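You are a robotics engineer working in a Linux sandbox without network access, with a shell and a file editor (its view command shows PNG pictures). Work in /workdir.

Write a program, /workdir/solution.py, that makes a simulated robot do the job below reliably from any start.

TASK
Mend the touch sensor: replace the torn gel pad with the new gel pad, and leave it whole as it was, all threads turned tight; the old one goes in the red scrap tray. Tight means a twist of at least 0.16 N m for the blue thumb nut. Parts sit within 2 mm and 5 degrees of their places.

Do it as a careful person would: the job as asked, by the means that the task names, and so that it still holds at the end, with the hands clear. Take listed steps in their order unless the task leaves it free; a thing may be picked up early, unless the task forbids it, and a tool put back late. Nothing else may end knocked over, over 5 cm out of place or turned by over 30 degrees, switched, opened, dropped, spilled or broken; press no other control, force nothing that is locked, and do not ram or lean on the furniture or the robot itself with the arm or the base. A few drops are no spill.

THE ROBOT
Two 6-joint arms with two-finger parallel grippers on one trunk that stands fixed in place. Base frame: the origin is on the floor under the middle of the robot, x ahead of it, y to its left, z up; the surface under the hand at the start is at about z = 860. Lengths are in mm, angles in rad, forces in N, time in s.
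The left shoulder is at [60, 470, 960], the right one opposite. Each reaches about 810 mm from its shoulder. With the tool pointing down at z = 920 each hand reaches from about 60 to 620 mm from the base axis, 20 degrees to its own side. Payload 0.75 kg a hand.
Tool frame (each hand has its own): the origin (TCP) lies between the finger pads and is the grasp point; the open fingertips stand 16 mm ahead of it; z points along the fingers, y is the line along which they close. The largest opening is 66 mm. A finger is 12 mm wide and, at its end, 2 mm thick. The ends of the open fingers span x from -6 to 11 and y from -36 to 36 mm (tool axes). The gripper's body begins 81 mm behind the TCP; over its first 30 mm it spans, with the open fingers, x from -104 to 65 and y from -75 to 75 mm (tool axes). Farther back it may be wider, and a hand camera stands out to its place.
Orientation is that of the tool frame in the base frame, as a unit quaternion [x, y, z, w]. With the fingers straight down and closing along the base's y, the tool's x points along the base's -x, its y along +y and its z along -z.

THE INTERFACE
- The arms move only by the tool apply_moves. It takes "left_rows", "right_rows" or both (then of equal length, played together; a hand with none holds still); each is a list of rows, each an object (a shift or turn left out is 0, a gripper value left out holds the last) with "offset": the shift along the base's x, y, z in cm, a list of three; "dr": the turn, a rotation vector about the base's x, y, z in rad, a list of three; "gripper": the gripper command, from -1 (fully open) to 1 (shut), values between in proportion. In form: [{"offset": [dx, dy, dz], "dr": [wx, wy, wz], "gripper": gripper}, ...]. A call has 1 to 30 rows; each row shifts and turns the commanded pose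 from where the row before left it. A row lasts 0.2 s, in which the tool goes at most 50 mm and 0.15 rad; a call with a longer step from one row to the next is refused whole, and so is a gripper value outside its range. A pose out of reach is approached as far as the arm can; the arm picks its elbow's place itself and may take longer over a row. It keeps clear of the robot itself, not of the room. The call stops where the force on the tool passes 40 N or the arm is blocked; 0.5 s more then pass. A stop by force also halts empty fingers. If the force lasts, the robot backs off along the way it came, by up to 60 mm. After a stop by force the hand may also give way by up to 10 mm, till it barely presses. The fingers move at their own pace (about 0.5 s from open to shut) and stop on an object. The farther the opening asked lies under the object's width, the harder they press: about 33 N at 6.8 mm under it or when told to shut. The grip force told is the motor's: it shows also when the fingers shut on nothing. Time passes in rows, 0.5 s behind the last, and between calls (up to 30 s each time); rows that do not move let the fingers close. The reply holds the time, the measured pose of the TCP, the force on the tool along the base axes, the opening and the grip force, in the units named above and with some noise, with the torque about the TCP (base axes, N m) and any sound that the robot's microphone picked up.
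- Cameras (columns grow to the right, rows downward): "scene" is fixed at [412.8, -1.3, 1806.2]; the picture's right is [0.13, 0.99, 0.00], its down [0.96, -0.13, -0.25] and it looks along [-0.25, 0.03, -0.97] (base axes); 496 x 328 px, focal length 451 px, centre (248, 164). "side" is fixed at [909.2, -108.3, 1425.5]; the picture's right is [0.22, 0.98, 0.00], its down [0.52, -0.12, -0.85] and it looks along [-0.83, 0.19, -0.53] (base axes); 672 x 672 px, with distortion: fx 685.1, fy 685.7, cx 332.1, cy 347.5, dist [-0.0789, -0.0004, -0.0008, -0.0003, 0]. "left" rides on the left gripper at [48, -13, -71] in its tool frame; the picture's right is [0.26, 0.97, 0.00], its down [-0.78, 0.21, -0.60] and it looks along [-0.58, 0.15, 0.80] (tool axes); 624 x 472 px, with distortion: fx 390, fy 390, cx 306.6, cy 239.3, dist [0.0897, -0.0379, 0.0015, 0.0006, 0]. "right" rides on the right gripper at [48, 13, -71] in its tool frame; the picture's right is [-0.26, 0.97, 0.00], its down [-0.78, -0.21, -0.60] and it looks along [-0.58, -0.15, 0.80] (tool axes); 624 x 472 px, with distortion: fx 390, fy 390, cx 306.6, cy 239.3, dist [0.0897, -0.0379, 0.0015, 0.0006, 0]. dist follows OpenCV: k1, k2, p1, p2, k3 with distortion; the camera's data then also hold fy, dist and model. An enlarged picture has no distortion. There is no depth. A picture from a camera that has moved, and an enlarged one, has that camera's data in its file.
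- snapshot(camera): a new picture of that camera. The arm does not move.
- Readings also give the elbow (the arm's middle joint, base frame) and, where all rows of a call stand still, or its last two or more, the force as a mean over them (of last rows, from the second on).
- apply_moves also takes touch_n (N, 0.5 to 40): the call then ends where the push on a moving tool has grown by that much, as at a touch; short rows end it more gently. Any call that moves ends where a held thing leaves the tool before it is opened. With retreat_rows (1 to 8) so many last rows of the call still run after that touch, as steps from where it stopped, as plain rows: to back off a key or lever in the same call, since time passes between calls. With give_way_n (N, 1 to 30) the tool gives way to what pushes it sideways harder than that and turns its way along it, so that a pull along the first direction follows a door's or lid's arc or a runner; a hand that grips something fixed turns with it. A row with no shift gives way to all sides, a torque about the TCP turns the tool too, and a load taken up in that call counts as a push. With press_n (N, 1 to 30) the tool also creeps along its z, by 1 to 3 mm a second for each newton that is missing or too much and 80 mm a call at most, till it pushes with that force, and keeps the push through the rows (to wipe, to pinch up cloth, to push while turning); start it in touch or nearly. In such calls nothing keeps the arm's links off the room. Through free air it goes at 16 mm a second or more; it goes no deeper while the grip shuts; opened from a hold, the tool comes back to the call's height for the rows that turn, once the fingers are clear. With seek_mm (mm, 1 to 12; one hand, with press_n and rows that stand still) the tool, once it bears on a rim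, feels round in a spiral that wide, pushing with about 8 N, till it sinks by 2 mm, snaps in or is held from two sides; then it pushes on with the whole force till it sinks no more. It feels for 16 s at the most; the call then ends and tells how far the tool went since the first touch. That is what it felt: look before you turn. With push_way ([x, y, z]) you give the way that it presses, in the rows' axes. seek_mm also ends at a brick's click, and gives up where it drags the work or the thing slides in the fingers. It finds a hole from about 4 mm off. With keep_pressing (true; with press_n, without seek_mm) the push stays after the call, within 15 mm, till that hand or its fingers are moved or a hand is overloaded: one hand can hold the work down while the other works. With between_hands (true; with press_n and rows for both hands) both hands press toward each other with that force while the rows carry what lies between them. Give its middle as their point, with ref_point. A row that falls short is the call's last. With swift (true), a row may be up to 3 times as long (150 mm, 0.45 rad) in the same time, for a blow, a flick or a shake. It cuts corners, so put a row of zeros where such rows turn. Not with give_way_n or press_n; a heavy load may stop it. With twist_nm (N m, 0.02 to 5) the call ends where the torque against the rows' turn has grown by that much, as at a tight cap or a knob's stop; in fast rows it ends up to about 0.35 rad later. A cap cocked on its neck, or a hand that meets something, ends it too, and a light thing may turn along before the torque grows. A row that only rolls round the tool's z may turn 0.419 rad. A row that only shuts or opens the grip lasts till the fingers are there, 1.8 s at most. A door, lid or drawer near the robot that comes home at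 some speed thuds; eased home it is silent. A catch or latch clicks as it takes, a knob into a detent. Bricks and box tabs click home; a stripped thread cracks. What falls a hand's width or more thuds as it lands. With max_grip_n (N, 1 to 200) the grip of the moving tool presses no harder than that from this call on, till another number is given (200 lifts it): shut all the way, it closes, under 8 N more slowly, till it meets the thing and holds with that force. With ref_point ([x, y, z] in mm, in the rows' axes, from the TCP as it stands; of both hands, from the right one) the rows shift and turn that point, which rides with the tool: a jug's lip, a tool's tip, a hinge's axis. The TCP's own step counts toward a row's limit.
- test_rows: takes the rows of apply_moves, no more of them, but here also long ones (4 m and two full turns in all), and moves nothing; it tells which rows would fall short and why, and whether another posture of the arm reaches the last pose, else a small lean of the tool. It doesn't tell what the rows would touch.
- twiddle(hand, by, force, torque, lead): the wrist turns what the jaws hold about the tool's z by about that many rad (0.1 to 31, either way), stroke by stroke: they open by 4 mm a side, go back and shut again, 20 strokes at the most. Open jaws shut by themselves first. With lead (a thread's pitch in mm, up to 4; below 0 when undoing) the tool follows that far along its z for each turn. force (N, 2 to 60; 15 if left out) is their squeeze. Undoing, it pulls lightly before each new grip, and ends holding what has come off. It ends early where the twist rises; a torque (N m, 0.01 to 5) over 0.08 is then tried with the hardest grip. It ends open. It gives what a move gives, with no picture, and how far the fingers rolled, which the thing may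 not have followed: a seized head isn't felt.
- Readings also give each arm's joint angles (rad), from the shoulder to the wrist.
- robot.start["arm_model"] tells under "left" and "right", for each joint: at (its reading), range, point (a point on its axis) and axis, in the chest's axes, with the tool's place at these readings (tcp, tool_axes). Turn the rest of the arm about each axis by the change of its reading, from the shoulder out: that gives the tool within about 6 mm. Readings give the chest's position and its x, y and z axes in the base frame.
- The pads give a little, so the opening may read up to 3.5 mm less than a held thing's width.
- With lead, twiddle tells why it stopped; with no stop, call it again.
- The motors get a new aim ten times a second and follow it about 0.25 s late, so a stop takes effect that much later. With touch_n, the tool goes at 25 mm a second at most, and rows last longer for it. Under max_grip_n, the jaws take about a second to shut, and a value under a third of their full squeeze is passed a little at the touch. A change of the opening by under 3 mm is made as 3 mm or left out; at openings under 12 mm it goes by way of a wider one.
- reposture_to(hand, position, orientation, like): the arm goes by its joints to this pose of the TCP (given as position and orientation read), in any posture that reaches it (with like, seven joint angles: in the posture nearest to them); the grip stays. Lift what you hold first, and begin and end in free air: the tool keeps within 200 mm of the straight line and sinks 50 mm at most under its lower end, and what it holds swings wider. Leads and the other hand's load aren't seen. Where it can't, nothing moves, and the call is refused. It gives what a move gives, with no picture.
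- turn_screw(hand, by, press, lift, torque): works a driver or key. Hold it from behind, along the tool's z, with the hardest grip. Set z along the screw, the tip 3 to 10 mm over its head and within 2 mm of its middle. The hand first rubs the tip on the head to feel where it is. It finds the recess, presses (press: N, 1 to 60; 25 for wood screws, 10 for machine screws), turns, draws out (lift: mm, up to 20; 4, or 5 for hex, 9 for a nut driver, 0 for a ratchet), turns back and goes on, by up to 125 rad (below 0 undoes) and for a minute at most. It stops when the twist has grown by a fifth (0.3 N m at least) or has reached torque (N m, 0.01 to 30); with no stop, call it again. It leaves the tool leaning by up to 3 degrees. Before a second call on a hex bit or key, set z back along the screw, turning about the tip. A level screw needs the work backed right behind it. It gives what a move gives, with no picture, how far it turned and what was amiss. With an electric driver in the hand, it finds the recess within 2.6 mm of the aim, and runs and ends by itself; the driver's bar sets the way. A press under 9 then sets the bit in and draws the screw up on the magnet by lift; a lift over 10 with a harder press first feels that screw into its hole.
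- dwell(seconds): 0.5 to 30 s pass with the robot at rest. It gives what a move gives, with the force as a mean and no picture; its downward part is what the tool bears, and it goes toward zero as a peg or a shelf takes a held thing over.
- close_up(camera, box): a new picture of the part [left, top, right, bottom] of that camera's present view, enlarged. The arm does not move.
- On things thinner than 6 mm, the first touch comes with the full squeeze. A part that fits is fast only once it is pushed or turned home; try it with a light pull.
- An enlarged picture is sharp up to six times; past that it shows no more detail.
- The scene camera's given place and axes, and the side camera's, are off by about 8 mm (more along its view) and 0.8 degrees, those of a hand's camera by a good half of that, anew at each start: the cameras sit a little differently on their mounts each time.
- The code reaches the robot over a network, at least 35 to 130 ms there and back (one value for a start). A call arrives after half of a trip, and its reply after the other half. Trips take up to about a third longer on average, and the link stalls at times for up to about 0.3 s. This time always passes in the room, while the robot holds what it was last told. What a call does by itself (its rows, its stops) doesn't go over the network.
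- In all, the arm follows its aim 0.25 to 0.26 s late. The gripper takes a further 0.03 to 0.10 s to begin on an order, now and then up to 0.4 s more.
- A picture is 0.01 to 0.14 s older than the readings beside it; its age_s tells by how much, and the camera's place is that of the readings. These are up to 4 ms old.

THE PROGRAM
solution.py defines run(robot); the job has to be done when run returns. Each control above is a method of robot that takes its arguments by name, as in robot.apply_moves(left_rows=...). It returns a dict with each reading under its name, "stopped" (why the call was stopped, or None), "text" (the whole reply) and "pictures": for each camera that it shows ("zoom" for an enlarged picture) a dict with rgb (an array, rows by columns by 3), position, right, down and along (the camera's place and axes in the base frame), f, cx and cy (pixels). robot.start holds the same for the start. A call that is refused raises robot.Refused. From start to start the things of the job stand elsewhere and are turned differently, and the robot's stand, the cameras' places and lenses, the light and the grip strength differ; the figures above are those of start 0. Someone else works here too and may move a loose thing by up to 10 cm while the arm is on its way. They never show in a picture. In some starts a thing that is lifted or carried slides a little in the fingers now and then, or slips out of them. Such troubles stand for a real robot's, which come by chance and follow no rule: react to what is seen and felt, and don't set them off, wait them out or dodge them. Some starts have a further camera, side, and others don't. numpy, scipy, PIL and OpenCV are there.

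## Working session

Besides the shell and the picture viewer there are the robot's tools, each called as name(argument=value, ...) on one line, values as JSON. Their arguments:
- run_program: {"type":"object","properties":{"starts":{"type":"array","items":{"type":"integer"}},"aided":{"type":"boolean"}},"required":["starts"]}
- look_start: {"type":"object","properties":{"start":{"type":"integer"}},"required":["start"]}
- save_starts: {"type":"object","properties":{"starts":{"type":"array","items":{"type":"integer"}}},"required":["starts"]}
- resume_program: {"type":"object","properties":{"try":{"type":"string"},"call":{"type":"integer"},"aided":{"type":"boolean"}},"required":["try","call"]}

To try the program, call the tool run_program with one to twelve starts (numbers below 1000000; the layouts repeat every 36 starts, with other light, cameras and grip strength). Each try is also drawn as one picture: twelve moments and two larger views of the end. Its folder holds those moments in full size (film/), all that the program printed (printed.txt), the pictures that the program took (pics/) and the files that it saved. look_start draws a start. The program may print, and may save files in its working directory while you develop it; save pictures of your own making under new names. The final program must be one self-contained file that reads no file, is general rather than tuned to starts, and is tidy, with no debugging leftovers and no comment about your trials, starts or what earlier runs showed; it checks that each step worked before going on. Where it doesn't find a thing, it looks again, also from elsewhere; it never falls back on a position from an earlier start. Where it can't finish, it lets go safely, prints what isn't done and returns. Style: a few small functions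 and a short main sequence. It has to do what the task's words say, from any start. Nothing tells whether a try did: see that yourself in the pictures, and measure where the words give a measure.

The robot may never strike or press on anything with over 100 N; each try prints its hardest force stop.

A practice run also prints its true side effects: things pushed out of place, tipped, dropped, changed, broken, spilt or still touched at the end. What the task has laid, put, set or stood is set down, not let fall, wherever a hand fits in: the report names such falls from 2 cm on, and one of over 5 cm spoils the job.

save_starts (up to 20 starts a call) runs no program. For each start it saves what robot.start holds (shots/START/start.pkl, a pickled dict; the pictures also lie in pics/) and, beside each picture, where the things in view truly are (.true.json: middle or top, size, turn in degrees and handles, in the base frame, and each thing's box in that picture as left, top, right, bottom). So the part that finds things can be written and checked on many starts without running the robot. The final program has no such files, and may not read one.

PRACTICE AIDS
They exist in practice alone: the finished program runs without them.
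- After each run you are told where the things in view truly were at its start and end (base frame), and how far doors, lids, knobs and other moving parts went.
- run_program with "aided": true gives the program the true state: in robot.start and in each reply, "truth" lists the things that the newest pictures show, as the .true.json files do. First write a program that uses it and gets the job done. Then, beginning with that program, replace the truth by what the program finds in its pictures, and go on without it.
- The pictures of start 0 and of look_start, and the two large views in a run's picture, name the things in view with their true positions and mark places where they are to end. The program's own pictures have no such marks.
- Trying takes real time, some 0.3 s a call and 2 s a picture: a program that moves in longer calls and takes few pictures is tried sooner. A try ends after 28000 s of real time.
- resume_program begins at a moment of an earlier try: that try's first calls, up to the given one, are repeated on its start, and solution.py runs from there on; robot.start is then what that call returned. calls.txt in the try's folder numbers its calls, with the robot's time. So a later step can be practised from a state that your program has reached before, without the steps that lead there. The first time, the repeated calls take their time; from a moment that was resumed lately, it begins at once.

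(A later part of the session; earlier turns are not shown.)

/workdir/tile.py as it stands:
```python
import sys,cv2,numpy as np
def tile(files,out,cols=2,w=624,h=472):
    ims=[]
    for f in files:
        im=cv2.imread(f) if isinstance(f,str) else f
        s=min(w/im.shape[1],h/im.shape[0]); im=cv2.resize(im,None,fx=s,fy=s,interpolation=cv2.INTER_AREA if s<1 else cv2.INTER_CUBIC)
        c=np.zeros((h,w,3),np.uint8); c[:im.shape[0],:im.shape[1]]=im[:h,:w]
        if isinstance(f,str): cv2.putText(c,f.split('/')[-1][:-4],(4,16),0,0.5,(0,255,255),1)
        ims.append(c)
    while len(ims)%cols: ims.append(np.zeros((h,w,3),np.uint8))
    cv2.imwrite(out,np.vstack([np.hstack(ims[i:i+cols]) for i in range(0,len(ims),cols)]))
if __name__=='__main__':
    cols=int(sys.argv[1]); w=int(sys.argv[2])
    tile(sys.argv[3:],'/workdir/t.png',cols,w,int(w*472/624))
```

```bash
cd /workdir && cat src/e_job.py; cat build.sh sg.sh lg.sh; cat dev/x_loosen.py; ls dev
```

```text
# ---------------------------------------------------------------- picking and placing

def corners(thing, T):
    return apply(T, np.vstack([prism.corners for prism in thing.shape] + [np.zeros((1, 3))]))


def reach_round(bench, hand, thing):
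    """Bring the open fingers down on both sides of a thing."""
    whole = bench.sensor if thing.fitted else thing
    hand.jaws(66)
    if hand.mount is None:  # only a large thing shows a hand's skew
        bench.look_over(hand, min(bench.sensor, bench.tray, key=lambda large: hand.distance(large.place)))
    bench.look_over(hand, whole)

    def tool(height, grip):
        return hand.leaning(tool_at(thing.place, height, grip[0]), raised(thing.place, thing.hold))

    grips = sorted(thing.grips, key=lambda grip: abs(hand.wind(tool(0, grip))) + (grip[1] - thing.grips[0][1]) / 3)
    grip = bench.least_crowded(grips, lambda grip: apply(tool(thing.hold, grip), hand_hull(grip[1] + 14)), [whole])
    for _ in range(2):
        hover = tool(max(prism.top for prism in bench.shape(thing)) + 14, grip)
        hand.travel(hover)
        bench.sight(hand, whole)
        if apart(hand.pose, tool(hover[2, 3] - thing.place[2, 3] - TIP, grip)) < 6:
            break
    hand.jaws(grip[1] + (22 if thing is bench.sensor else 13))
    hand.glide(tool(thing.hold, grip))
    hand.shift([0, 0, 2])


def lift(hand, thing):
    hand.shut_on(thing)
    hand.held, hand.grip, thing.fitted = thing, inv(hand.pose) @ thing.place, False
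    hand.shift([0, 0, 35], 5)
    if not hand.feels(thing):
        raise Mishap(f"the {thing.name} slipped")


def take(bench, hand, thing):
    if hand.held is not thing:
        reach_round(bench, hand, thing)
        lift(hand, thing)


def open_up(hand):
    """Open the fingers a little, back them off, and open them wide."""
    hand.jaws(hand.opening + 13, max_grip_n=200)
    hand.shift(-35 * hand.pose[:3, 2], 8)
    hand.jaws(66)


def let_go(hand):
    thing, hand.held = hand.held, None
    thing.place = level((hand.pose @ hand.grip)[:3, 3], yaw_of(hand.pose @ hand.grip))
    open_up(hand)


def carrying(hand, position, wind):
    """The tool's pose that sets the held thing down at a position."""
    T = hand.upright(position, wind)
    T = shifted(T, position - (T @ hand.grip)[:3, 3])
    T = hand.leaning(T, pose(position))
    return raised(T, position[2] - corners(hand.held, T @ hand.grip)[:, 2].min())


def load(hand, T):
    """Points on the hand and on what it holds, with the tool at T."""
    return np.vstack([apply(T, hand_hull(hand.opening + 13)), corners(hand.held, T @ hand.grip)])


def set_down(bench, hand, T):
    thing = hand.held
    hand.travel(raised(T, 14))
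    hand.glide(raised(T, 10), 3)
    if hand.touch_down(T) > 12:
        raise Mishap(f"something is in the way of the {thing.name}")
    let_go(hand)
    bench.sight(hand, thing, wide=True)


def park(bench, hand, taker):
    """Set the held thing down on clear table, where the taker reaches it."""
    def cost(spot):
        T = pose(spot)
        return 3 * max(taker.distance(T), 500) + max(hand.distance(T), 500) + 0.1 * apart(T, bench.sensor.place)

    def points_of(option):
        pick = taker.leaning(taker.upright(option[0] + [0, 0, hand.held.hold + TIP], 0))
        return np.vstack([load(hand, carrying(hand, *option)), apply(pick, hand_hull(50))])

    spots = sorted(grid(np.arange(200, 560, 12), np.arange(-480, 481, 12), [TABLE - 2]), key=cost)
    spots = [spot for spot in spots if bench.crowding(spot[None] + [0, 0, 5], margin=35) == 0][:300]
    option = bench.least_crowded([(spot, wind) for spot in spots for wind in (0, -0.8, 0.8)], points_of)
    set_down(bench, hand, carrying(hand, *option))


def fetch(bench, hand, thing, reach):
    """Take a thing; one that lies farther off than reach is first set down nearer, by the hand that gets at it."""
    if hand.held is not thing and hand.distance(thing.place) > reach:
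        giver = min(bench.hands, key=lambda other: (other.held is not thing, other.distance(thing.place)))
        take(bench, giver, thing)
        park(bench, giver, hand)
    take(bench, hand, thing)


def offer(bench, part, entry):
    """Bring a held part over the rim that it has to pass, `entry` above its rest; gives the tool's pose at that rest."""
    hand = bench.hand
    bench.look_over(hand, bench.sensor)
    slide = hand.grip[:3, 3] - [0, 0, part.hold + TIP]
    if norm(hand.grip[:2, 2]) > 0.12 or norm(slide[:2]) > (3 if part in bench.nuts else 6) or abs(slide[2]) > 4:
        park(bench, hand, hand)
        raise Mishap(f"the {part.name} has slid in the fingers")

    def seated(yaw):
        return bench.sensor.place @ level(part.rest, yaw) @ inv(hand.grip)

    if part in bench.nuts:
        yaws = yaw_of(pose(rotation=DOWN) @ hand.grip) + np.array([-np.pi / 2, np.pi / 2])
        yaw = max(yaws, key=lambda yaw: (hand.wind(seated(yaw)) + 3.6) % (2 * np.pi))
    else:
        yaw = min((0, np.pi), key=lambda yaw: abs(hand.wind(seated(yaw))) + yaw / 2)
    hand.travel(raised(seated(yaw), entry + 28))
    for gap in (15, 2.5):
        bench.sight(hand, bench.sensor)
        hand.shift(step_to(seated(yaw), hand.pose) * [0, 0, 0, 0, 0, 1])
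        goal = shifted(hand.pose, apply(bench.sensor.place, part.rest) - (hand.pose @ hand.grip)[:3, 3])
        hand.glide(raised(goal, entry + gap), 0.6)
    return goal


def fit(bench, part, entry):
    """Put a pad or the bezel in its place on the sensor."""
    hand = bench.hand
    if not part.fitted:
        fetch(bench, hand, part, 550)
        goal = offer(bench, part, entry)
        if hand.touch_down(goal) > 3:
            hand.shift([0, 0, 0], press_n=8, seek_mm=4)
            if hand.touch_down(goal) > 3:
                park(bench, hand, hand)
                raise Mishap(f"the {part.name} does not go in")
        let_go(hand)
        part.fitted = True
    else:
        bench.look_over(hand, bench.sensor)
    bench.check_seat(bench.sight(hand, bench.sensor), part)


# ---------------------------------------------------------------- the nuts

def grip_nut(bench, nut, roll):
    """Take a new grip on a fitted nut, with the wrist at this roll; the aim leans against the sensor's creep."""
    hand, hover = bench.hand, nut.place[2, 3] + TIP + 24
    hand.jaws(35)
    hand.back_off(hover)
    hand.roll(roll)
    hand.move(hand.upright(np.r_[nut.place[:2, 3], min(hand.pose[2, 3], hover + 15)], roll))
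    bench.sight(hand, bench.sensor)
    creep = (nut.place[:3, 3] - apply(bench.home, nut.rest)) * [1, 1, 0]
    hand.glide(shifted(tool_at(nut.place, nut.hold), -(creep / 4).clip(-2, 2)))
    hand.shut_on(nut)


def stroke(hand, nut, roll, **options):
    """Turn the gripped nut with the wrist, and tell whether its twist ended that."""
    before = hand.wound
    try:
        return hand.roll(roll, **options)
    finally:
        nut.turns += (hand.wound - before) / (2 * np.pi)


def comes_off(hand, nut):
    """Lift with the weakest grip: a free nut comes along, a threaded one lets the fingers slide off."""
    hand.shut_on(nut, 2)
    with suppress(Mishap):
        hand.shift([0, 0, 25], 3)
    nut.fitted = not hand.feels(nut)
    hand.held = None if nut.fitted else nut
    if nut.fitted:
        open_up(hand)
    else:
        hand.shut_on(nut)
    return not nut.fitted


def undo(bench, nut):
    if nut.fitted:
        pull_near(bench)
        nut.turns = min(nut.turns, THREAD)
        while nut.turns < THREAD + 0.3:
            grip_nut(bench, nut, -ROLL)
            stroke(bench.hand, nut, ROLL)
        bench.hand.grip = inv(tool_at(pose(), nut.hold))
        if not comes_off(bench.hand, nut):
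            raise Mishap("the nut is still on its thread")
    if bench.hand.held:
        park(bench, bench.hand, bench.hand)


def start_nut(bench, nut):
    """Set a nut on its stud and catch the thread."""
    hand = bench.hand
    if not nut.fitted:
        fetch(bench, hand, nut, 550)
        nut.turns = THREAD
        hand.touch_down(offer(bench, nut, 1))
        stroke(hand, nut, -2.85, swing=0.2, step=(0, 0, -5))
        if comes_off(hand, nut):
            raise Mishap("the nut has not caught the thread")


def run_down(bench):
    """Screw the nuts down by turns, so that the bezel stays level."""
    pull_near(bench)
    while (nut := max(bench.nuts, key=lambda nut: nut.turns)).turns > 0.1:
        grip_nut(bench, nut, ROLL)
        if stroke(bench.hand, nut, max(-ROLL, ROLL - 2 * np.pi * nut.turns), twist_nm=TIGHT / 2):
            nut.turns = 0
    open_up(bench.hand)


def tighten(bench):
    """Turn the nuts on by turns, till one after the other has stopped the wrist with the full twist."""
    pull_near(bench)
    stops = []
    while stops[-2:] != [True, True]:
        if len(stops) == 8:
            raise Mishap("the nuts do not come tight")
        nut = bench.nuts[len(stops) % 2]
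        grip_nut(bench, nut, 1.0)
        stops.append(stroke(bench.hand, nut, -1.0, swing=0.075, twist_nm=TIGHT))
    open_up(bench.hand)


# ---------------------------------------------------------------- the job

def slide_sensor(bench, step):
    """Slide the sensor over the table by its housing."""
    hand = bench.hand
    reach_round(bench, hand, bench.sensor)
    hand.shut_on(bench.sensor)
    start, told, gone = hand.pose, np.zeros(3), np.zeros(3)
    for _ in range(4):
        if norm(step - gone) > 8:
            hand.shift(step - gone, 8)
            told, gone = told + step - gone, (hand.pose - start)[:3, 3] * [1, 1, 0]
    hand.shift(gone - told, 8)
    hand.jaws(66)
    bench.pulled = bench.pulled + gone
    bench.put(bench.sensor, shifted(bench.sensor.place, gone))
    hand.rise()


def sweep(bench, step):
    foot = np.vstack([np.c_[box(125, 85) * k, np.full(4, 10)] for k in grid([0, 0.5, 1], [0, 0.5, 1])])
    return np.vstack([apply(shifted(bench.sensor.place, part * step), foot) for part in (0.5, 0.75, 1)])


def far_stud(hand, T):
    return max(hand.distance(T @ level((x, 0, 0))) for x in STUDS)


def pull_near(bench):
    """Choose the hand for the work, and pull the sensor toward it if it can't stand upright over both nuts."""
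    sensor = bench.sensor
    hand = bench.hand = bench.hand or min(bench.hands, key=lambda hand: far_stud(hand, sensor.place))
    bench.look_over(hand, sensor)
    if far_stud(hand, sensor.place) > 538:
        steps = [step for step in sorted(spread(180, 6), key=norm) if far_stud(hand, shifted(sensor.place, step)) < 515]
        slide_sensor(bench, bench.least_crowded(steps, lambda step: sweep(bench, step), [sensor]))
        bench.look_over(hand, sensor)
    bench.home = sensor.place


def push_back(bench):
    if norm(bench.pulled) > 25:
        slide_sensor(bench, bench.pulled * (12 / norm(bench.pulled) - 1))


def open_bezel(bench):
    if bench.bezel.fitted:
        take(bench, bench.hand, bench.bezel)
    if bench.hand.held:
        park(bench, bench.hand, bench.hand)


def scrap(bench):
    tray, pad = bench.tray, bench.old
    hand = min(bench.hands, key=lambda hand: hand.distance(tray.place) - 1000 * (hand is bench.hand and hand.distance(tray.place) < 650))
    fetch(bench, hand, pad, 550 if pad.fitted else 620)
    bench.look_over(hand, tray)
    options = [carrying(hand, tray.place[:3, 3] + [0, 0, 4], wind) for wind in (0, -0.8, 0.8, -1.6, 1.6)]
    set_down(bench, hand, bench.least_crowded(options, lambda T: load(hand, T), [tray]))
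    if np.any(abs(inv(tray.place) @ pad.place)[:3, 3] > [45, 35, 12]):
        raise Mishap("the torn pad is not in the tray")


def recover(bench):
    """After a mishap: note what has left the fingers, get clear, and find what is lost."""
    for hand in bench.hands:
        hand.reply = bench.robot.dwell(seconds=0.5)
        if hand.held and not hand.feels(hand.held):
            hand.held.place, hand.held.lost, hand.held = level((*hand.pose[:2, 3], TABLE)), True, None
        if not hand.held and hand.opening < 64:
            open_up(hand)
        hand.rise()
    if any(thing.lost for thing in bench.things):
        bench.survey()


def attempt(bench, step, *things):
    for _ in range(5):
        try:
            step(bench, *things)
            return True
        except (Mishap, bench.robot.Refused) as trouble:
            print("Trouble:", trouble)
            with suppress(Mishap, bench.robot.Refused):
                recover(bench)
    return False


def retire(bench):
    """Set down whatever is still held, and take the hands away."""
    for hand in bench.hands:
        if hand.held:
            park(bench, hand, hand)
        hand.aside()


def plan(bench):
    first, second = bench.nuts
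    return [("find the things", Bench.survey),
            ("undo the first nut", undo, first),
            ("undo the second nut", undo, second),
            ("take the bezel off", open_bezel),
            ("put the torn pad in the tray", scrap),
            ("fit the new pad", fit, bench.new, 5.6),
            ("put the bezel on", fit, bench.bezel, 15),
            ("put the first nut on", start_nut, first),
            ("put the second nut on", start_nut, second),
            ("run the nuts down", run_down),
            ("tighten the nuts", tighten),
            ("put the sensor back", push_back)]


def run(robot):
    bench = Bench(robot)
    steps = plan(bench)
    while steps and attempt(bench, *steps[0][1:]):
        steps.pop(0)
    attempt(bench, retire)
    print("Not done: " + "; ".join(step[0] for step in steps) if steps else "The sensor is mended.")
#!/bin/bash
# build.sh final | build.sh [RESUME] [STOP] [extra file]
cd /workdir
if [ "$1" = final ]; then cat src/*.py > solution.py; else
{ cat src/*.py; echo; echo "RESUME, STOP, EXTRA = ${1:-None}, ${2:-None}, lambda bench: None"; cat dev/harness.py; [ -n "$3" ] && cat $3; } > solution.py; fi
python3 -m py_compile solution.py && wc -l solution.py
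#!/bin/bash
# sg.sh RUN [FROM TO] -> compact sights, steps and troubles without the nut strokes
./lg.sh $1 | grep -v grip_nut | awk -v a=${2:-0} -v b=${3:-9999} '/^SIGHT/{n=substr($2,1,3)+0} /^===/{n=$NF+0} n>=a&&n<=b' | sed -E 's/ skew \[([^]]*)\]/ sk[\1]/; s/  +/ /g; s/\[ /[/g; s/^SIGHT //; s/ -?0\. ?\]/]/; s/look_over/look/; s/reach_round/rr/g' | cut -c1-175
#!/bin/bash
# lg.sh RUN  -> sights and steps ; lg.sh RUN A B -> all lines of calls A..B
f=$(ls -d /workdir/runs/$1*/ | head -1)log.txt
if [ -z "$2" ]; then grep -E "^(SIGHT|===|!!)" $f | sed -E 's/ tilt -?0.0 -?0.0\]/]/; s/<[a-z_]+ m/ m/' | cut -c1-200
else awk -v a=$2 -v b=$3 '/^  [0-9]/{n=$1} /^SIGHT/{n=substr($2,1,3)+0} n>=a&&n<=b' $f | sed -E 's/ r\[0. 0. 0.\] //; s/ tilt -?0.0 -?0.0\]/]/; s/ d\[0 0 0\]//; s/<[a-z_]+ (d\[|\{|->)/ \1/; s/  +/ /g; s/stopped in row/row/; s/\((left|right) hand\): //' | cut -c1-${4:-190}; fi
def probe(bench):
    hand = bench.hand
    for nut in bench.nuts:
        grip_nut(bench, nut, 0); out = []; q0 = hand.wound
        for k in range(3):
            hand.roll(q0 + .09 * (k + 1), swing=.1, rest=2); out.append(f"{hand.reading('wrist_torque')[2]:.2f}")
        print('LOOSEN', ' '.join(out), 'grip', hand.reading('finger_force'), 'turns', round(nut.turns, 2))
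    open_up(hand)
_plan = plan
plan = lambda bench: _plan(bench)[:-1] + [('probe', probe)] + _plan(bench)[-1:]
a2.py
a3.py
ba.py
ba1.py
ba2.py
ba3.py
c1.py
c2.py
core.py
ctl.py
d1.py
d2.py
dbg.py
dims.py
e1.py
e2.py
e3.py
e4.py
e5.py
e6.py
e7.py
e8.py
e9.py
edit.py
f1.py
harness.py
jumps.py
lag.py
lib.py
mounts.pkl
off.py
roll.pkl
s1.py
s2.py
s3.py
s4.py
s5.py
s6.py
shapes.py
table.py
v1.py
v2.py
v3.py
v4.py
v5.py
v6.py
v7.py
vis.py
x_even.py
x_lag.py
x_loosen.py
x_zoom.py
xlib.py
```

```bash
cd /workdir && cat dev/harness.py; ./sg.sh 025_start50 | head -120
```

```text
# ================================================================ development harness
import pickle, sys, traceback, time
np.set_printoptions(precision=1, suppress=True, linewidth=250)
_log = open('log.txt', 'w'); _pic = [0]
def note(*a): print(*[round(float(x), 2) if isinstance(x, (float, np.floating)) else x for x in a], file=_log, flush=True)
def brief(T): return f"[{T[0,3]:.1f} {T[1,3]:.1f} {T[2,3]-860:.1f} yaw {np.degrees(yaw_of(T)):.1f} tilt {np.degrees(T[0,2]):.1f} {np.degrees(T[1,2]):.1f}]"
def callers():
    f, names = sys._getframe(2), []
    while f and len(names) < 3:
        if f.f_code.co_name not in ('play', 'shift', '<lambda>', 'call', 'wrapped'): names.append(f.f_code.co_name)
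        f = f.f_back
    return '<'.join(names)
class Proxy:
    def __init__(self, robot, start, count): self._r, self.start, self.Refused, self.count, self.truth = robot, start, robot.Refused, count, None
    def __getattr__(self, name):
        def call(**kw):
            r = getattr(self._r, name)(**kw); self.count += 1; self.truth = r.get('truth')
            if name == 'snapshot': return r
            for h in ('left', 'right'):
                if h + '_rows' in kw or kw.get('hand') == h:
                    rows = kw.get(h + '_rows', []); g = lambda k: np.array(r[f'{h}_{k}'])
                    off = 10 * np.sum([x.get('offset', [0, 0, 0]) for x in rows], 0); dr = np.sum([x.get('dr', [0, 0, 0]) for x in rows], 0)
                    R = Rotation.from_quat(g('orientation')).as_matrix(); opts = {k: v for k, v in kw.items() if not k.endswith('_rows')}
                    more = ' | '.join(l for l in r['text'].split('\n') if l and not l.startswith(('left', 'right', 'chest', 't:')))
                    note(f"  {self.count} t{r['t']:.0f} {h[0]} {callers()} d{off} r{np.degrees(dr)} {opts or ''} -> p{g('position') - [0,0,876]} z{np.degrees(R[:2,2])} q{g('joint angles')[6]:.2f} f{g('contact_force')} tz{g('wrist_torque')[2]:.2f} w{g('gripper_width')} g{g('finger_force')}", more[:230])
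            return r
        return call
_fits = []
_locate = View.locate
def locate(self, shape, starts, shifts, doubt, *a):
    T, m = _locate(self, shape, starts, shifts, doubt, *a)
    _fits.append(dict(view=self, shape=shape, starts=starts, shifts=shifts, doubt=doubt, T=T, match=m, free=self.free.copy())); return T, m
View.locate = locate
def overlay(fits, name):
    im = fits[-1]['view'].rgb[:, :, ::-1].copy()
    for k in fits:
        v = k['view']
        if isinstance(k['shape'][0], Finger): continue
        free, v.free = v.free, k['free']; _, pix, n, seen = v.outline(k['shape'], k['T'], 1.2); v.free = free
        if seen.any():
            off, st = v.edge_near(pix[seen], n[seen], 2)
            for (u, w), g in zip(pix[seen], (abs(off) < 1) & (st > .054)): cv2.circle(im, (int(u + .5), int(w + .5)), 0 if g else 1, (0, 255, 255) if g else (0, 0, 255), -1)
    cv2.imwrite(name + '.jpg', im, [1, 92])
_sight = Bench.sight
def sight(self, hand, thing, *a, **kw):
    del _fits[:]; before = thing.place
    try: return _sight(self, hand, thing, *a, **kw)
    finally:
        if _fits:
            name = f"{self.robot.count:03d}_{thing.name.replace(' ', '_')}"; overlay(_fits, name); v = _fits[-1]['view']
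            pickle.dump(dict(rgb=v.rgb, place=v.place, focal=v.focal, centre=v.centre, dist=v.distortion, tool=v.tool, w=hand.opening, thing=thing.name, held=hand.held and hand.held.name,
                fitted=[t.fitted for t in self.things], truth=self.robot.truth, fits=[{k: x for k, x in f.items() if k not in ('view', 'shape')} for f in _fits if not isinstance(f['shape'][0], Finger)]), open(name + '.pkl', 'wb'))
            note(f"SIGHT {name} {callers()} m", [round(float(f['match']), 2) for f in _fits], brief(thing.place), 'moved', (thing.place - before)[:3, 3], 'skew', np.degrees(Rotation.from_matrix(hand.skew).as_rotvec()),
                 *(('grip', hand.grip[:3, 3], 'tilt', np.degrees(hand.grip[:2, 2])) if hand.held else ()))
            if self.robot.truth: note('   truth', *[f"{t['name'][:9]} {t['centre']} {t['yaw']} {t['tilt']};" for t in self.robot.truth if t['name'] in ('sensor body', 'bezel', 'blue thumb nut', 'gel pad', 'torn gel pad')])
Bench.sight = sight
_check = Bench.check_seat
def check_seat(self, view, part):
    before = part.place; del _fits[:]
    try: return _check(self, view, part)
    finally:
        overlay(_fits, f"{self.robot.count:03d}_seat_{part.name.replace(' ', '_')}"); d = inv(before) @ _fits[-1]['T']
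        note(f"SIGHT {self.robot.count:03d}_seat {part.name} m", _fits[-1]['match'], 'off', d[:3, 3], 'tilt', np.degrees(d[:2, 2]))
Bench.check_seat = check_seat
def dump(bench):
    return dict(count=bench.robot.count, things=[{k: v for k, v in t.__dict__.items() if k in ('place', 'lost', 'turns', 'fitted')} for t in bench.things],
        hands=[dict({k: v for k, v in h.__dict__.items() if k in ('skew', 'aim', 'mount', 'grip')}, held=bench.things.index(h.held) if h.held else None) for h in bench.hands],
        bench={k: v for k, v in bench.__dict__.items() if isinstance(v, (np.ndarray, float, int))}, hand=bench.hands.index(bench.hand) if bench.hand else None, start=bench.robot.start)
def restore(robot, k):
    bench = Bench(Proxy(robot, k['start'], k['count'])); bench.__dict__.update(k['bench'])
    reply = robot.start if 'left_position' in robot.start else bench.robot.dwell(seconds=.5)
    for t, d in zip(bench.things, k['things']): t.__dict__.update(d)
    for h, d in zip(bench.hands, k['hands']): h.__dict__.update(d); h.held = None if d['held'] is None else bench.things[d['held']]; h.reply = reply
    bench.hand = None if k['hand'] is None else bench.hands[k['hand']]
    return bench
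def zoom(bench, p, tag, half=55):
    pic = bench.robot.start['pictures'].get('side')
    if pic:
        u, v = np.clip(View(pic, camera_place(pic)).project(np.array([p], float))[0], half, 672 - half)
        r = bench.robot.close_up(camera='side', box=[int(u - half), int(v - half), int(u + half), int(v + half)])
        cv2.imwrite(f'{bench.robot.count:03d}_side_{tag}.jpg', r['pictures']['zoom']['rgb'][:, :, ::-1], [1, 92])
_print = print
def print(*a, **kw):
    if 'file' not in kw: note('!!', *a)
    _print(*a, **kw)
def run(robot):
    first = 0
    if RESUME: first = RESUME[1]; bench = restore(robot, pickle.load(open(f'/workdir/runs/{RESUME[0]}/ck{first}.pkl', 'rb')))
    else: bench = Bench(Proxy(robot, {k: v for k, v in robot.start.items() if k != 'truth'}, 0))
    try:
        for i, (name, *step) in enumerate(plan(bench)):
            if i < first: continue
            pickle.dump(dump(bench), open(f'ck{i}.pkl', 'wb')); note(f'=== STEP {i} {name} (call {bench.robot.count})')
            if i == STOP: return
            if not attempt(bench, *step): print('Not done:', name); break
        else: print('The sensor is mended.')
        pickle.dump(dump(bench), open('ck99.pkl', 'wb')); note(f'=== END (call {bench.robot.count})')
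        EXTRA(bench)
        attempt(bench, retire)
    except Exception: print(traceback.format_exc()[-900:])
=== STEP 0 find the things (call 0)
=== STEP 1 undo the first nut (call 5)
008_sensor look<pull_near m [0.99, 0.97] [405.9 -64.2 -0.6 yaw 68.0] moved [1.5 -19.8 -0.6] sk[-0.9 -0.6]
011_sensor look<rr m [0.96] [406.1 -63.9 -0.5 yaw 68.1] moved [0.2 0.3 0.1] sk[-0.7 -0.5]
015_sensor rr<slide_sensor m [0.96] [405.6 -62.5 -0.6 yaw 68.1] moved [-0.5 1.4 -0.1] sk[0.3 -0.5]
031_sensor look<pull_near m [0.93] [371.2 -104.3 -0.4 yaw 69.4] moved [-0.3 -1.3 0.2] sk[-0.6 -0.6]
152_nut set_down<park m [0.99] [508.6 -289.0 -0.3 yaw 26.6] moved [-1.1 -0.7 -1.2] sk[-0.1 -0.2]
=== STEP 2 undo the second nut (call 152)
156_sensor look<pull_near m [0.94] [369.7 -104.0 0.1 yaw 69.3] moved [-3.1 -0.6 0.1] sk[-0.2 -0.3]
255_nut set_down<park m [1.0] [352.7 -338.1 -0.1 yaw 23.3] moved [-2.8 -1.1 -1.2] sk[0.4 0.]
=== STEP 3 take the bezel off (call 255)
260_sensor look<rr m [0.91] [365.6 -103.9 -0.4 yaw 72.4] moved [1.4 -1.5] sk[0. -0.1 0. ]
264_sensor rr<take m [0.81] [366.3 -102.7 -0.4 yaw 72.4] moved [0.7 1.2] sk[0.1 -0.4 0. ]
!! Trouble: something is in the way of the bezel
!! Trouble: something is in the way of the bezel
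!! Trouble: something is in the way of the bezel
338_bezel set_down<park m [0.98] [406.3 -371.5 -0.2 yaw 60.5] moved [-0. -1.8 -0.6] sk[-0.4 -0.1]
=== STEP 4 put the torn pad in the tray (call 338)
343_sensor look<rr m [0.87] [366.7 -104.4 0.5 yaw 72.4] moved [0.4 -1.7 0.9] sk[-0.3 -0.1]
347_sensor rr<take m [0.9] [367.2 -103.0 -0.0 yaw 72.3] moved [0.5 1.4 -0.5] sk[0. -0.3]
359_tray look<scrap m [0.75, 0.75] [432.2 -258.4 0.9 yaw 71.6] moved [5.7 -11.6 0.9] sk[2.5 -0.9] grip [2.2 1.2 25.5] tilt [-5.5 -5.5]
370_torn_pad set_down<scrap m [0.93] [434.4 -258.8 4.5 yaw 29.2] moved [-1.2 0.7 -0.7] sk[1.6 -0.7]
=== STEP 5 fit the new pad (call 370)
376_sensor look<rr m [1.0, 0.96] [377.4 -90.4 -8.6 yaw 77.2] moved [10.2 12.6 -8.6] sk[-0.6 -4.4]
378_new_pad look<rr m [0.98] [443.2 79.3 1.2 yaw 103.3] moved [11. -9.1 1.2] sk[-1. -4.5]
382_new_pad rr<take m [0.89] [443.5 80.7 -0.6 yaw 102.9] moved [0.2 1.4 -1.9] sk[-1.1 -4.3]
401_new_pad set_down<park m [0.96] [368.7 24.8 -1.5 yaw 124.3] moved [0.5 0.2 0.1] sk[-1.6 -4.1]
406_new_pad look<rr m [1.0] [357.9 14.0 0.6 yaw 119.3] moved [-10.7 -10.8 2.1] sk[0.9 -0.6]
410_new_pad rr<take m [0.91] [359.7 12.4 -0.1 yaw 119.6] moved [1.8 -1.6 -0.6] sk[0.7 -0.4]
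422_sensor look<offer m [0.83, 0.91] [368.0 -103.6 0.1 yaw 72.3] moved [-9.4 -13.3 8.7] sk[-0.3 -0.2] grip [4.1 1.2 25. ] tilt [-2.9 -5.3]
426_sensor offer<fit m [0.81, 0.8] [367.2 -103.1 -0.1 yaw 72.6] moved [-0.8 0.5 -0.2] sk[-0.1 -0.2] grip [4.3 1.2 24.8] tilt [-3.3 -5.4]
431_sensor offer<fit m [0.76, 0.82] [368.2 -103.1 0.2 yaw 72.8] moved [1. 0. 0.3] sk[-0.1 -0.6] grip [4.4 1.2 24.6] tilt [-3.6 -5.3]
443_sensor fit<attempt m [0.73] [367.4 -104.6 -0.3 yaw 72.2] moved [-0.8 -1.6 -0.5] sk[-0.4 -0.3]
443_seat new pad m 0.74 off [-0.1 0.6 2.7] tilt [-2. -1.7]
!! Trouble: the new pad does not sit in its place
450_new_pad look<rr m [0.89] [363.7 -105.4 50.5 yaw 72.2] moved [-3.1 -0.9 -1.9] sk[0.8 -0.1]
454_new_pad rr<take m [0.84] [365.9 -104.5 50.3 yaw 72.2] moved [2.1 0.9 -0.2] sk[0.7 -0.1]
467_sensor look<offer m [0.75, 0.94] [366.5 -106.3 0.4 yaw 71.5] moved [-1. -1.6 0.7] sk[-0.1 -0.1] grip [2.7 1.4 25.6] tilt [-4.5 -7.4]
478_new_pad set_down<park m [0.91] [501.5 -350.6 -0.2 yaw -165.1] moved [-0.9 0.2 -0.2] sk[-0.1 -0.1]
!! Trouble: the new pad has slid in the fingers
485_new_pad look<rr m [0.94] [501.5 -351.0 1.2 yaw -165.2] moved [0. -0.3 1.4] sk[-0.1 0.2]
489_new_pad rr<take m [0.98] [501.5 -350.3 -0.4 yaw -165.0] moved [-0.1 0.7 -1.6] sk[-0.1 0.1]
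504_sensor look<offer m [0.73, 0.95] [366.7 -106.2 0.4 yaw 71.5] moved [0.2 0. -0.1] sk[-0.2 -0.1] grip [-1.6 1.4 23.7] tilt [-3.2 -7.4]
514_new_pad set_down<park m [0.93] [501.1 -349.7 -0.1 yaw -164.0] moved [-0.7 -0.2 0.1] sk[-0.2 -0.2]
!! Trouble: the new pad has slid in the fingers
521_new_pad look<rr m [0.96] [500.0 -349.4 0.7 yaw -164.2] moved [-1.1 0.3 0.8] sk[-0.2 -0.5]
525_new_pad rr<take m [0.96] [501.6 -349.7 -0.5 yaw -164.0] moved [1.6 -0.3 -1.2] sk[-0.2 -0.4]
539_sensor look<offer m [0.75, 0.94] [366.6 -106.0 0.3 yaw 71.5] moved [-0.1 0.2] sk[-0.1 -0.2 0. ] grip [0.5 1.4 24.8] tilt [-2.9 -7.1]
550_new_pad set_down<park m [0.93] [500.8 -350.4 -0.0 yaw -164.7] moved [-0.8 -0.2 -0.4] sk[-0.1 -0.1]
!! Trouble: the new pad has slid in the fingers
557_new_pad look<rr m [0.92] [498.9 -350.7 -0.1 yaw -164.4] moved [-1.9 -0.4] sk[-0.2 0. 0. ]
561_new_pad rr<take m [0.98] [501.0 -350.3 -0.5 yaw -164.6] moved [2. 0.5 -0.5] sk[-0.2 0.]
573_sensor look<offer m [0.78, 0.94] [366.7 -106.3 0.3 yaw 71.5] moved [0. -0.3] sk[-0.2 -0.2 0. ] grip [-0.1 1.5 27.3] tilt [-3.1 -7.2]
583_new_pad set_down<park m [0.94] [500.7 -351.4 -0.2 yaw -164.5] moved [-1.9 -1.4 -0.1] sk[-0.2 -0.2]
!! Trouble: the new pad has slid in the fingers
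!! Not done: fit the new pad
=== END (call 586)
```

```bash
cd /workdir && ./sg.sh 025_start48 | head -90; ls runs/025_start48 | head -30; nproc; free -g
```

```text
=== STEP 0 find the things (call 0)
=== STEP 1 undo the first nut (call 4)
006_sensor look<pull_near m [1.0, 0.98] [447.0 159.3 0.3 yaw 86.6] moved [7.2 4.4 0.3] sk[0.1 2.1]
107_nut set_down<park m [0.99] [476.0 287.5 0.4 yaw -24.1] moved [0.8 -0.2 0.3] sk[0.1 2.6]
=== STEP 2 undo the second nut (call 107)
111_sensor look<pull_near m [0.9] [447.3 158.5 0.7 yaw 87.7] moved [6.2 4.7 0.1] sk[0.4 1.8]
222_nut set_down<park m [0.97] [366.4 204.7 0.1 yaw -36.1] moved [-0.1 0.7 -0.8] sk[0.5 2.4]
=== STEP 3 take the bezel off (call 222)
227_sensor look<rr m [0.93] [447.1 158.2 0.7 yaw 86.7] moved [-2.8 4.2 0.8] sk[0.5 2.1]
231_sensor rr<take m [0.89] [447.3 154.6 1.2 yaw 86.7] moved [0.2 -3.6 0.5] sk[-0. 2.4]
252_bezel set_down<park m [0.98] [519.9 323.8 -0.1 yaw 162.5] moved [-1.7 -0.5 -1.5] sk[-0.3 2.8]
=== STEP 4 put the torn pad in the tray (call 252)
257_sensor look<rr m [0.9] [445.7 158.3 1.0 yaw 86.4] moved [-1.6 3.7 -0.2] sk[0.1 2.4]
261_sensor rr<take m [0.94] [447.3 154.4 1.2 yaw 86.5] moved [1.6 -3.9 0.2] sk[-0.2 2.6]
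273_tray look<scrap m [0.77, 0.89] [504.8 19.9 -9.1 yaw 88.6] moved [18.1 10.8 -9.1] sk[5.7 3.4 0.1] grip [2.1 0.3 25. ] tilt [0.4 -1.4]
!! Trouble: something is in the way of the torn pad
295_tray look<scrap m [0.83, 0.64, 0.47] [507.4 21.3 -15.2 yaw 87.6] moved [2.6 1.4 -6.1] sk[8.2 4. 0.2] grip [2.7 -0.3 24.5] tilt [-3.2 1.6]
!! Trouble: something is in the way of the left hand
314_tray look<scrap m [0.87, 0.71] [512.8 24.4 -20.6 yaw 86.8] moved [5.4 3.1 -5.4] sk[10.7 4. 0.3] grip [3. -0.4 24.5] tilt [-4. 1.8]
!! Trouble: something is in the way of the left hand
331_tray look<scrap m [0.46] [512.8 24.4 -20.6 yaw 86.8] moved [0. 0.] sk[10.7 4. 0.3] grip [3. -0.4 24.5] tilt [-4. 1.8]
!! Trouble: the torn pad is not seen in the fingers
335_tray look<scrap m [0.47] [512.8 24.4 -20.6 yaw 86.8] moved [0. 0.] sk[10.7 4. 0.3] grip [3. -0.4 24.5] tilt [-4. 1.8]
!! Trouble: the torn pad is not seen in the fingers
!! Not done: put the torn pad in the tray
=== END (call 338)
352_torn_pad set_down<park m [0.54] [431.0 353.2 3.2 yaw 160.1] moved [-2. 4.2 -0.8] sk[10. 3.6 0.3]
006_sensor.jpg
006_sensor.pkl
010_sensor.jpg
010_sensor.pkl
020_sensor.jpg
020_sensor.pkl
030_sensor.jpg
030_sensor.pkl
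041_sensor.jpg
041_sensor.pkl
052_sensor.jpg
052_sensor.pkl
063_sensor.jpg
063_sensor.pkl
074_sensor.jpg
074_sensor.pkl
085_sensor.jpg
085_sensor.pkl
107_nut.jpg
107_nut.pkl
111_sensor.jpg
111_sensor.pkl
115_sensor.jpg
115_sensor.pkl
126_sensor.jpg
126_sensor.pkl
138_sensor.jpg
138_sensor.pkl
150_sensor.jpg
150_sensor.pkl
2
               total        used        free      shared  buff/cache   available
Mem:               3           0           3           0           0           3
Swap:              0           0           0
```

```bash
cd /workdir && ./lg.sh 025_start50 264 340 200 | head -100
```

```text
SIGHT 264_sensor reach_round<take<open_bezel m [0.81] [366.3 -102.7 -0.4 yaw 72.4] moved [ 0.7 1.2 -0. ] skew [ 0.1 -0.4 0. ]
 265 t362 r jaws<reach_round -> p[ 367.3 -100.8 90.4] z[-0.2 -0.3] q-0.39 f[1.1 0.8 1.1] tz0.01 w56.9 g0.0 
 266 t363 r glide<reach_round d[ -0.7 -1.3 -11.2] -> p[ 365.7 -102.7 78.2] z[-0.4 -0.4] q-0.39 f[0.8 2.6 1.9] tz0.04 w56.9 g0.0 
 267 t364 r glide<reach_round d[ 0.4 0. -5.1] -> p[ 366. -102.3 75.6] z[-0.2 -0.3] q-0.39 f[0.6 0.4 1.7] tz0.00 w56.9 g0.1 
 268 t365 r glide<reach_round d[ 0.2 -0.3 -4. ] -> p[ 365.9 -102.2 71.5] z[-0.2 -0.1] q-0.39 f[ 1.4 -0.1 1.2] tz0.02 w56.9 g0.1 
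 269 t366 r glide<reach_round d[ 0.3 -0.4 -3.1] -> p[ 366. -102.8 68.8] z[-0.2 -0.1] q-0.39 f[1.7 0.6 1.3] tz0.01 w56.9 g0.0 
 270 t366 r reach_round<take d[0. 0. 2.] -> p[ 365.9 -103. 68.7] z[-0.2 -0.3] q-0.39 f[-1.2 -0.1 1.4] tz0.01 w56.9 g0.0 
 271 t368 r jaws<shut_on<lift{'max_grip_n': 200} -> p[ 367.1 -104.7 68.4] z[-0.3 -0.5] q-0.39 f[-1.3 -2.3 2.4] tz0.00 w43.0 g33.2 
 272 t370 r lift<take d[ 0. 0. 35.] -> p[ 365.3 -105.9 91.5] z[-1.6 -1.7] q-0.39 f[-2. -1.2 -2.8] tz0.01 w43.0 g32.5 
 273 t372 r move<rise d[ 0. 0. 39.5] r[-1.6 1.5 -0.1] -> p[ 366.2 -105.2 140. ] z[-2.1 -2.5] q-0.39 f[-4.8 -5.7 -2.9] tz-0.01 w43.0 g32.6 
 274 t375 r move<travel d[ 38.2 -268.9 -15. ] r[ 1.3 -1.4 -10.6] -> p[ 404.4 -371.2 122.5] z[-1.9 -0.7] q-0.79 f[ 6.3 1.9 -0.3] tz0.01 w43.0 g33.2 
 275 t377 r move<travel d[ 0. -2.9 -107.3] -> p[ 403. -373.5 25.8] z[-0.5 -0.1] q-0.80 f[ 0.4 -0.1 4. ] tz0.06 w43.0 g32.6 
 276 t378 r glide<set_down d[ 0.9 -0.4 -7.3] -> p[ 404. -373.1 18.8] z[-0.4 -0.2] q-0.81 f[ 0.3 -0.4 4.2] tz0.05 w43.3 g33.0 
 277 t378 r glide<set_down d[ 0.2 -0.7 -4. ] -> p[ 404.5 -372.9 15.4] z[-0.5 -0.1] q-0.81 f[0.4 1.9 4.6] tz0.01 w43.0 g33.2 
 278 t379 r glide<set_down d[-0.1 -0.9 -3.2] -> p[ 404.8 -373.6 13.9] z[-0.3 -0. ] q-0.81 f[-0.5 0.9 11.1] tz-0.03 w43.0 g32.9 
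 279 t380 r glide<set_down d[-0.3 -0.4 -1.5] -> p[ 405. -373.8 13.7] z[-0.1 -0.1] q-0.81 f[-1.4 1.4 17. ] tz-0.01 w43.0 g32.8 
 280 t381 r glide<set_down d[-0.5 -0.2 -1.1] -> p[ 405.2 -373.9 13.6] z[0. 0.] q-0.81 f[-1. 1.3 17.8] tz-0.06 w43.0 g32.8 
 281 t382 r glide<set_down d[-0.6 -0.2 -0.6] -> p[ 405.3 -373.9 13.6] z[0. 0.] q-0.81 f[-1.5 1.2 18.5] tz-0.07 w43.0 g32.8 
 282 t382 r glide<set_down d[-0.7 -0.2 -0.4] -> p[ 405.4 -374.1 13.8] z[0.3 0. ] q-0.81 f[-0.8 0.5 19.5] tz-0.09 w43.0 g32.7 
 283 t383 r glide<set_down d[-0.7 0. -0.6] -> p[ 405.5 -374.2 13.7] z[0.3 0. ] q-0.81 f[-1. 0.2 19.1] tz-0.06 w43.0 g33.1 
 284 t384 r glide<set_down d[-0.8 0. -0.3] -> p[ 405.5 -374.3 13.7] z[0.7 0.2] q-0.81 f[ 1.7 1. 17.4] tz-0.04 w43.0 g32.7 
 285 t385 r glide<set_down d[-0.8 0.1 -0.4] -> p[ 405.5 -374.4 13.7] z[0.7 0.2] q-0.81 f[ 1.3 0.5 18.9] tz-0.05 w43.0 g33.3 
 286 t386 r glide<set_down d[-0.8 0.2 -0.4] -> p[ 405.5 -374.5 13.6] z[0.9 0.3] q-0.81 f[ 2.9 1.4 20.1] tz-0.03 w43.0 g33.3 
 287 t387 r glide<set_down d[-0.8 0.3 -0.4] -> p[ 405.3 -374.6 13.6] z[1.1 0.4] q-0.81 f[ 3.6 1. 19.1] tz-0.01 w43.0 g32.4 
 288 t388 r touch_down<set_down d[ 0. 0. -30.4]{'touch_n': 5} -> p[ 405.4 -374.6 13.4] z[1.3 0.5] q-0.81 f[ 0. -0.1 3. ] tz0.03 w43.3 g32.6 row 3 the force on the tool changed by as much as was asked;
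!! Trouble: something is in the way of the bezel
 291 t392 r move<rise d[ 0. 0. 117.5] r[ 0.8 -1.5 0. ] -> p[ 405.1 -374.7 122.5] z[1.6 0.5] q-0.81 f[ 0.7 -0.1 -3.9] tz-0.01 w43.3 g32.5 
 292 t395 r move<travel d[ -0.7 0.6 -107.3] r[-0.8 1.5 0. ] -> p[ 407. -375.1 28.1] z[1.8 0.8] q-0.81 f[0.4 0.4 1.1] tz0.01 w43.3 g32.9 
 293 t396 r glide<set_down d[-1.9 0.7 -8.4] -> p[ 404.4 -374.4 19.4] z[1.8 0.8] q-0.81 f[1.6 0.1 1.6] tz-0.01 w43.3 g33.1 
 294 t397 r glide<set_down d[ 0. 0.2 -4.1] -> p[ 405.3 -373.8 15.2] z[1.8 0.8] q-0.81 f[0.6 0.4 2.1] tz0.00 w43.3 g32.9 
 295 t398 r glide<set_down d[-0.7 -0.2 -2. ] -> p[ 404.7 -374.1 13.9] z[1.8 0.8] q-0.81 f[1. 1.2 4.1] tz-0.03 w43.3 g33.2 
 296 t399 r glide<set_down d[-0.2 0. -2. ] -> p[ 404.9 -374.1 13.5] z[1.9 0.8] q-0.81 f[-0.2 -1.8 10.2] tz0.00 w43.3 g32.7 
 297 t399 r glide<set_down d[-0.4 0. -1.2] -> p[ 405.1 -374.1 13.4] z[2. 0.8] q-0.81 f[-0.7 -0.9 15.1] tz-0.02 w43.3 g33.3 
 298 t400 r glide<set_down d[-0.5 0. -0.7] -> p[ 405.2 -374.1 13.4] z[2.1 0.7] q-0.81 f[-0.1 -1.5 15.2] tz0.02 w43.3 g33.6 
 299 t401 r glide<set_down d[-0.6 0. -0.5] -> p[ 405.5 -374. 13.4] z[2.3 0.8] q-0.81 f[ 0.1 -1.7 16. ] tz-0.01 w43.3 g33.4 
 300 t402 r glide<set_down d[-0.8 -0.1 0. ] -> p[ 405.5 -374. 13.5] z[2.4 0.9] q-0.81 f[ 0.5 -0.8 15.5] tz-0.01 w43.3 g33.0 
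 301 t403 r glide<set_down d[-0.8 -0.1 0. ] -> p[ 405.6 -374. 13.5] z[2.5 0.8] q-0.81 f[ 2. -0.7 15.6] tz-0.01 w43.3 g32.7 
 302 t404 r glide<set_down d[-0.9 -0.1 0. ] -> p[ 405.5 -374. 13.5] z[2.5 0.9] q-0.81 f[ 3.8 -0.4 14. ] tz-0.03 w43.3 g33.3 
 303 t404 r glide<set_down d[-0.8 -0.1 0. ] -> p[ 405.3 -374. 13.6] z[2.7 0.9] q-0.81 f[ 6.3 0.5 12.3] tz0.00 w43.3 g33.0 
 304 t405 r glide<set_down d[-0.7 -0.1 -0.5] -> p[ 405.1 -374.1 13.6] z[2.9 0.9] q-0.81 f[ 6.5 -0.2 12.6] tz0.00 w43.3 g33.0 
 305 t406 r touch_down<set_down d[ 0. 0. -30.4]{'touch_n': 5} -> p[ 405. -374.1 13.6] z[3.2 1.1] q-0.81 f[-1.7 -0.6 4.7] tz0.00 w43.3 g32.5 row 3 the force on the tool changed by as much as was asked;
!! Trouble: something is in the way of the bezel
 308 t411 r move<rise d[ 0. 0. 117.3] r[ 1.4 -3.6 -0.4] -> p[ 404.7 -374.5 122.6] z[5.6 1.7] q-0.80 f[ 0.9 0.3 -3.7] tz-0.03 w43.3 g32.8 
 309 t414 r move<travel d[ -0.3 0.4 -107.4] r[-1.4 3.6 0.4] -> p[ 406.8 -374.1 26.5] z[3.6 1.1] q-0.80 f[0.7 0.2 1.4] tz0.00 w43.3 g33.1 
 310 t414 r glide<set_down d[-1.7 0. -7.6] -> p[ 404.2 -375. 20. ] z[3.5 1.1] q-0.80 f[1.1 0. 1. ] tz-0.01 w43.3 g33.2 
 311 t415 r glide<set_down d[ 0.1 0.6 -4.4] -> p[ 404.9 -374.4 14.9] z[3.6 1.1] q-0.80 f[1.6 0.4 1.2] tz-0.06 w43.3 g32.8 
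 312 t416 r glide<set_down d[-0.4 0.2 -2.8] -> p[ 405.2 -374.1 13.6] z[3.6 1.1] q-0.80 f[-0.2 -0.2 7.7] tz-0.06 w43.3 g32.5 
 313 t417 r glide<set_down d[-0.6 0. -0.7] -> p[ 405.4 -374.1 13.5] z[3.7 1.1] q-0.80 f[-1.4 -1.3 12. ] tz-0.04 w43.3 g33.1 
 314 t418 r glide<set_down d[-0.7 0. -0.3] -> p[ 405.5 -374.1 13.5] z[3.8 1. ] q-0.80 f[ 1. -0.2 11.5] tz-0.02 w43.3 g32.9 
 315 t419 r glide<set_down d[-0.8 0. -0.1] -> p[ 405.4 -374.1 13.6] z[4. 1.2] q-0.80 f[2.8 0.1 9.3] tz0.01 w43.3 g32.4 
 316 t419 r glide<set_down d[-0.7 0. -0.4] -> p[ 405.3 -374.1 13.6] z[4.1 1.2] q-0.80 f[ 4.7 0.5 10.2] tz0.00 w43.3 g32.9 
 317 t420 r glide<set_down d[-0.7 0. -0.5] -> p[ 405.3 -374.1 13.6] z[4.1 1.1] q-0.80 f[ 3.6 -0.7 10.8] tz-0.02 w43.3 g32.4 
 318 t421 r glide<set_down d[-0.7 0. -0.5] -> p[ 405.2 -374.1 13.5] z[4.2 1.3] q-0.80 f[ 2.9 -0.1 11.8] tz-0.02 w43.3 g32.5 
 319 t422 r glide<set_down d[-0.6 0. -0.6] -> p[ 405.2 -374.1 13.5] z[4.4 1.3] q-0.80 f[ 4. 0.2 13. ] tz-0.03 w43.3 g33.6 
 320 t423 r glide<set_down d[-0.6 0. -0.6] -> p[ 405. -374.2 13.6] z[4.6 1.4] q-0.80 f[ 4.3 0.6 13.3] tz0.02 w43.3 g33.0 
 321 t424 r glide<set_down d[-0.5 0. -1.2] -> p[ 404.9 -374.2 13.5] z[4.8 1.3] q-0.80 f[ 3.7 -0.1 15.1] tz-0.04 w43.3 g33.2 
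 322 t425 r touch_down<set_down d[ 0. 0. -30.3]{'touch_n': 5} -> p[ 404.9 -374.2 13.5] z[5. 1.5] q-0.80 f[-1.9 0. 4. ] tz0.04 w43.3 g33.0 row 3 the force on the tool changed by as much as was asked; t
!! Trouble: something is in the way of the bezel
 325 t429 r move<rise d[ 0. 0. 117.5] r[ 1.8 -5.4 -0.5] -> p[ 405. -375.3 121.5] z[9. 2.7] q-0.80 f[ 0.8 0.7 -3. ] tz0.01 w43.3 g33.5 
 326 t432 r move<travel d[ -0.6 1.2 -106.3] r[-1.8 5.4 0.5] -> p[ 407.3 -373.4 26.9] z[5.4 1.6] q-0.80 f[1. 0.1 1.2] tz0.02 w43.3 g32.5 
 327 t433 r glide<set_down d[-2.1 -0.5 -7.8] -> p[ 405.3 -373.9 20.5] z[5.5 1.7] q-0.80 f[ 1. -0.2 1.2] tz0.03 w43.3 g33.1 
 328 t434 r glide<set_down d[-0.7 -0.2 -4.6] -> p[ 404.2 -374.3 15.1] z[5.4 1.6] q-0.80 f[-0.2 0.1 1. ] tz0.03 w43.3 g32.8 
 329 t434 r glide<set_down d[ 0.1 0.1 -3.9] -> p[ 404.6 -374.2 13.4] z[5.5 1.7] q-0.80 f[-0.7 -1.1 7.3] tz-0.04 w43.3 g33.1 
 330 t435 r glide<set_down d[-0.2 0. -1.8] -> p[ 405. -374.1 13.3] z[5.7 1.8] q-0.80 f[-2.5 -0.5 14. ] tz-0.03 w43.3 g32.9 
 331 t436 r glide<set_down d[-0.5 0. -0.8] -> p[ 405.3 -374.1 13.3] z[5.8 1.7] q-0.80 f[-1.1 -1.3 14.3] tz0.06 w43.3 g33.1 
 332 t437 r glide<set_down d[-0.7 0. -0.2] -> p[ 405.4 -374.1 13.3] z[5.8 1.7] q-0.80 f[ 1.2 -0.6 13.2] tz-0.02 w43.3 g32.8 
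 333 t438 r glide<set_down d[-0.7 0. -0.1] -> p[ 404.7 -373.3 11.5] z[5.9 1.7] q-0.80 f[2.5 0.6 5.3] tz0.03 w43.3 g32.9 
 334 t440 r touch_down<set_down d[ 0. 0. -28.3]{'touch_n': 5} -> p[ 404.6 -372.6 3. ] z[6.1 1.9] q-0.80 f[-1.5 -0.8 5.1] tz0.01 w43.0 g33.3 row 6 the force on the tool changed by as much as was asked;
 335 t441 r jaws<open_up<let_go{'max_grip_n': 200} -> p[ 405.7 -373.5 3.6] z[6.3 2. ] q-0.81 f[ 1.3 -1. 0.3] tz0.01 w55.9 g0.1 
 336 t442 r open_up<let_go d[-4. -1.4 34.7] -> p[ 398.1 -375.6 30. ] z[5.1 1.6] q-0.81 f[-0.7 0.9 -3.2] tz0.00 w56.1 g0.0 
 337 t443 r jaws<open_up -> p[ 398.5 -375.7 30.6] z[5.1 1.5] q-0.81 f[ 1.8 0.2 -2.4] tz0.01 w65.9 g0.0 
SIGHT 338_bezel set_down<park<open_bezel m [0.98] [406.3 -371.5 -0.2 yaw 60.5] moved [-0. -1.8 -0.6] skew [-0.4 -0.1 0. ]
=== STEP 4 put the torn pad in the tray (call 338)
 339 t444 r jaws<reach_round -> p[ 398.7 -375.6 30.9] z[5.2 1.6] q-0.81 f[ 1.3 -0.4 -2. ] tz0.03 w65.9 g0.0 
 340 t446 r move<rise d[ 0. 0. 100.1] r[ 1.8 -5.5 -0.2] -> p[ 401.4 -374.6 129.8] z[10.2 3. ] q-0.81 f[-0.3 0.6 -3. ] tz-0.01 w65.9 g0.1 
```

```bash
cd /workdir && python3 tile.py 3 520 runs/025_start50/{338_bezel,359_tray,422_sensor,443_seat_new_pad,504_sensor}.jpg runs/025_start48/273_tray.jpg
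```

```text
(no output)
```

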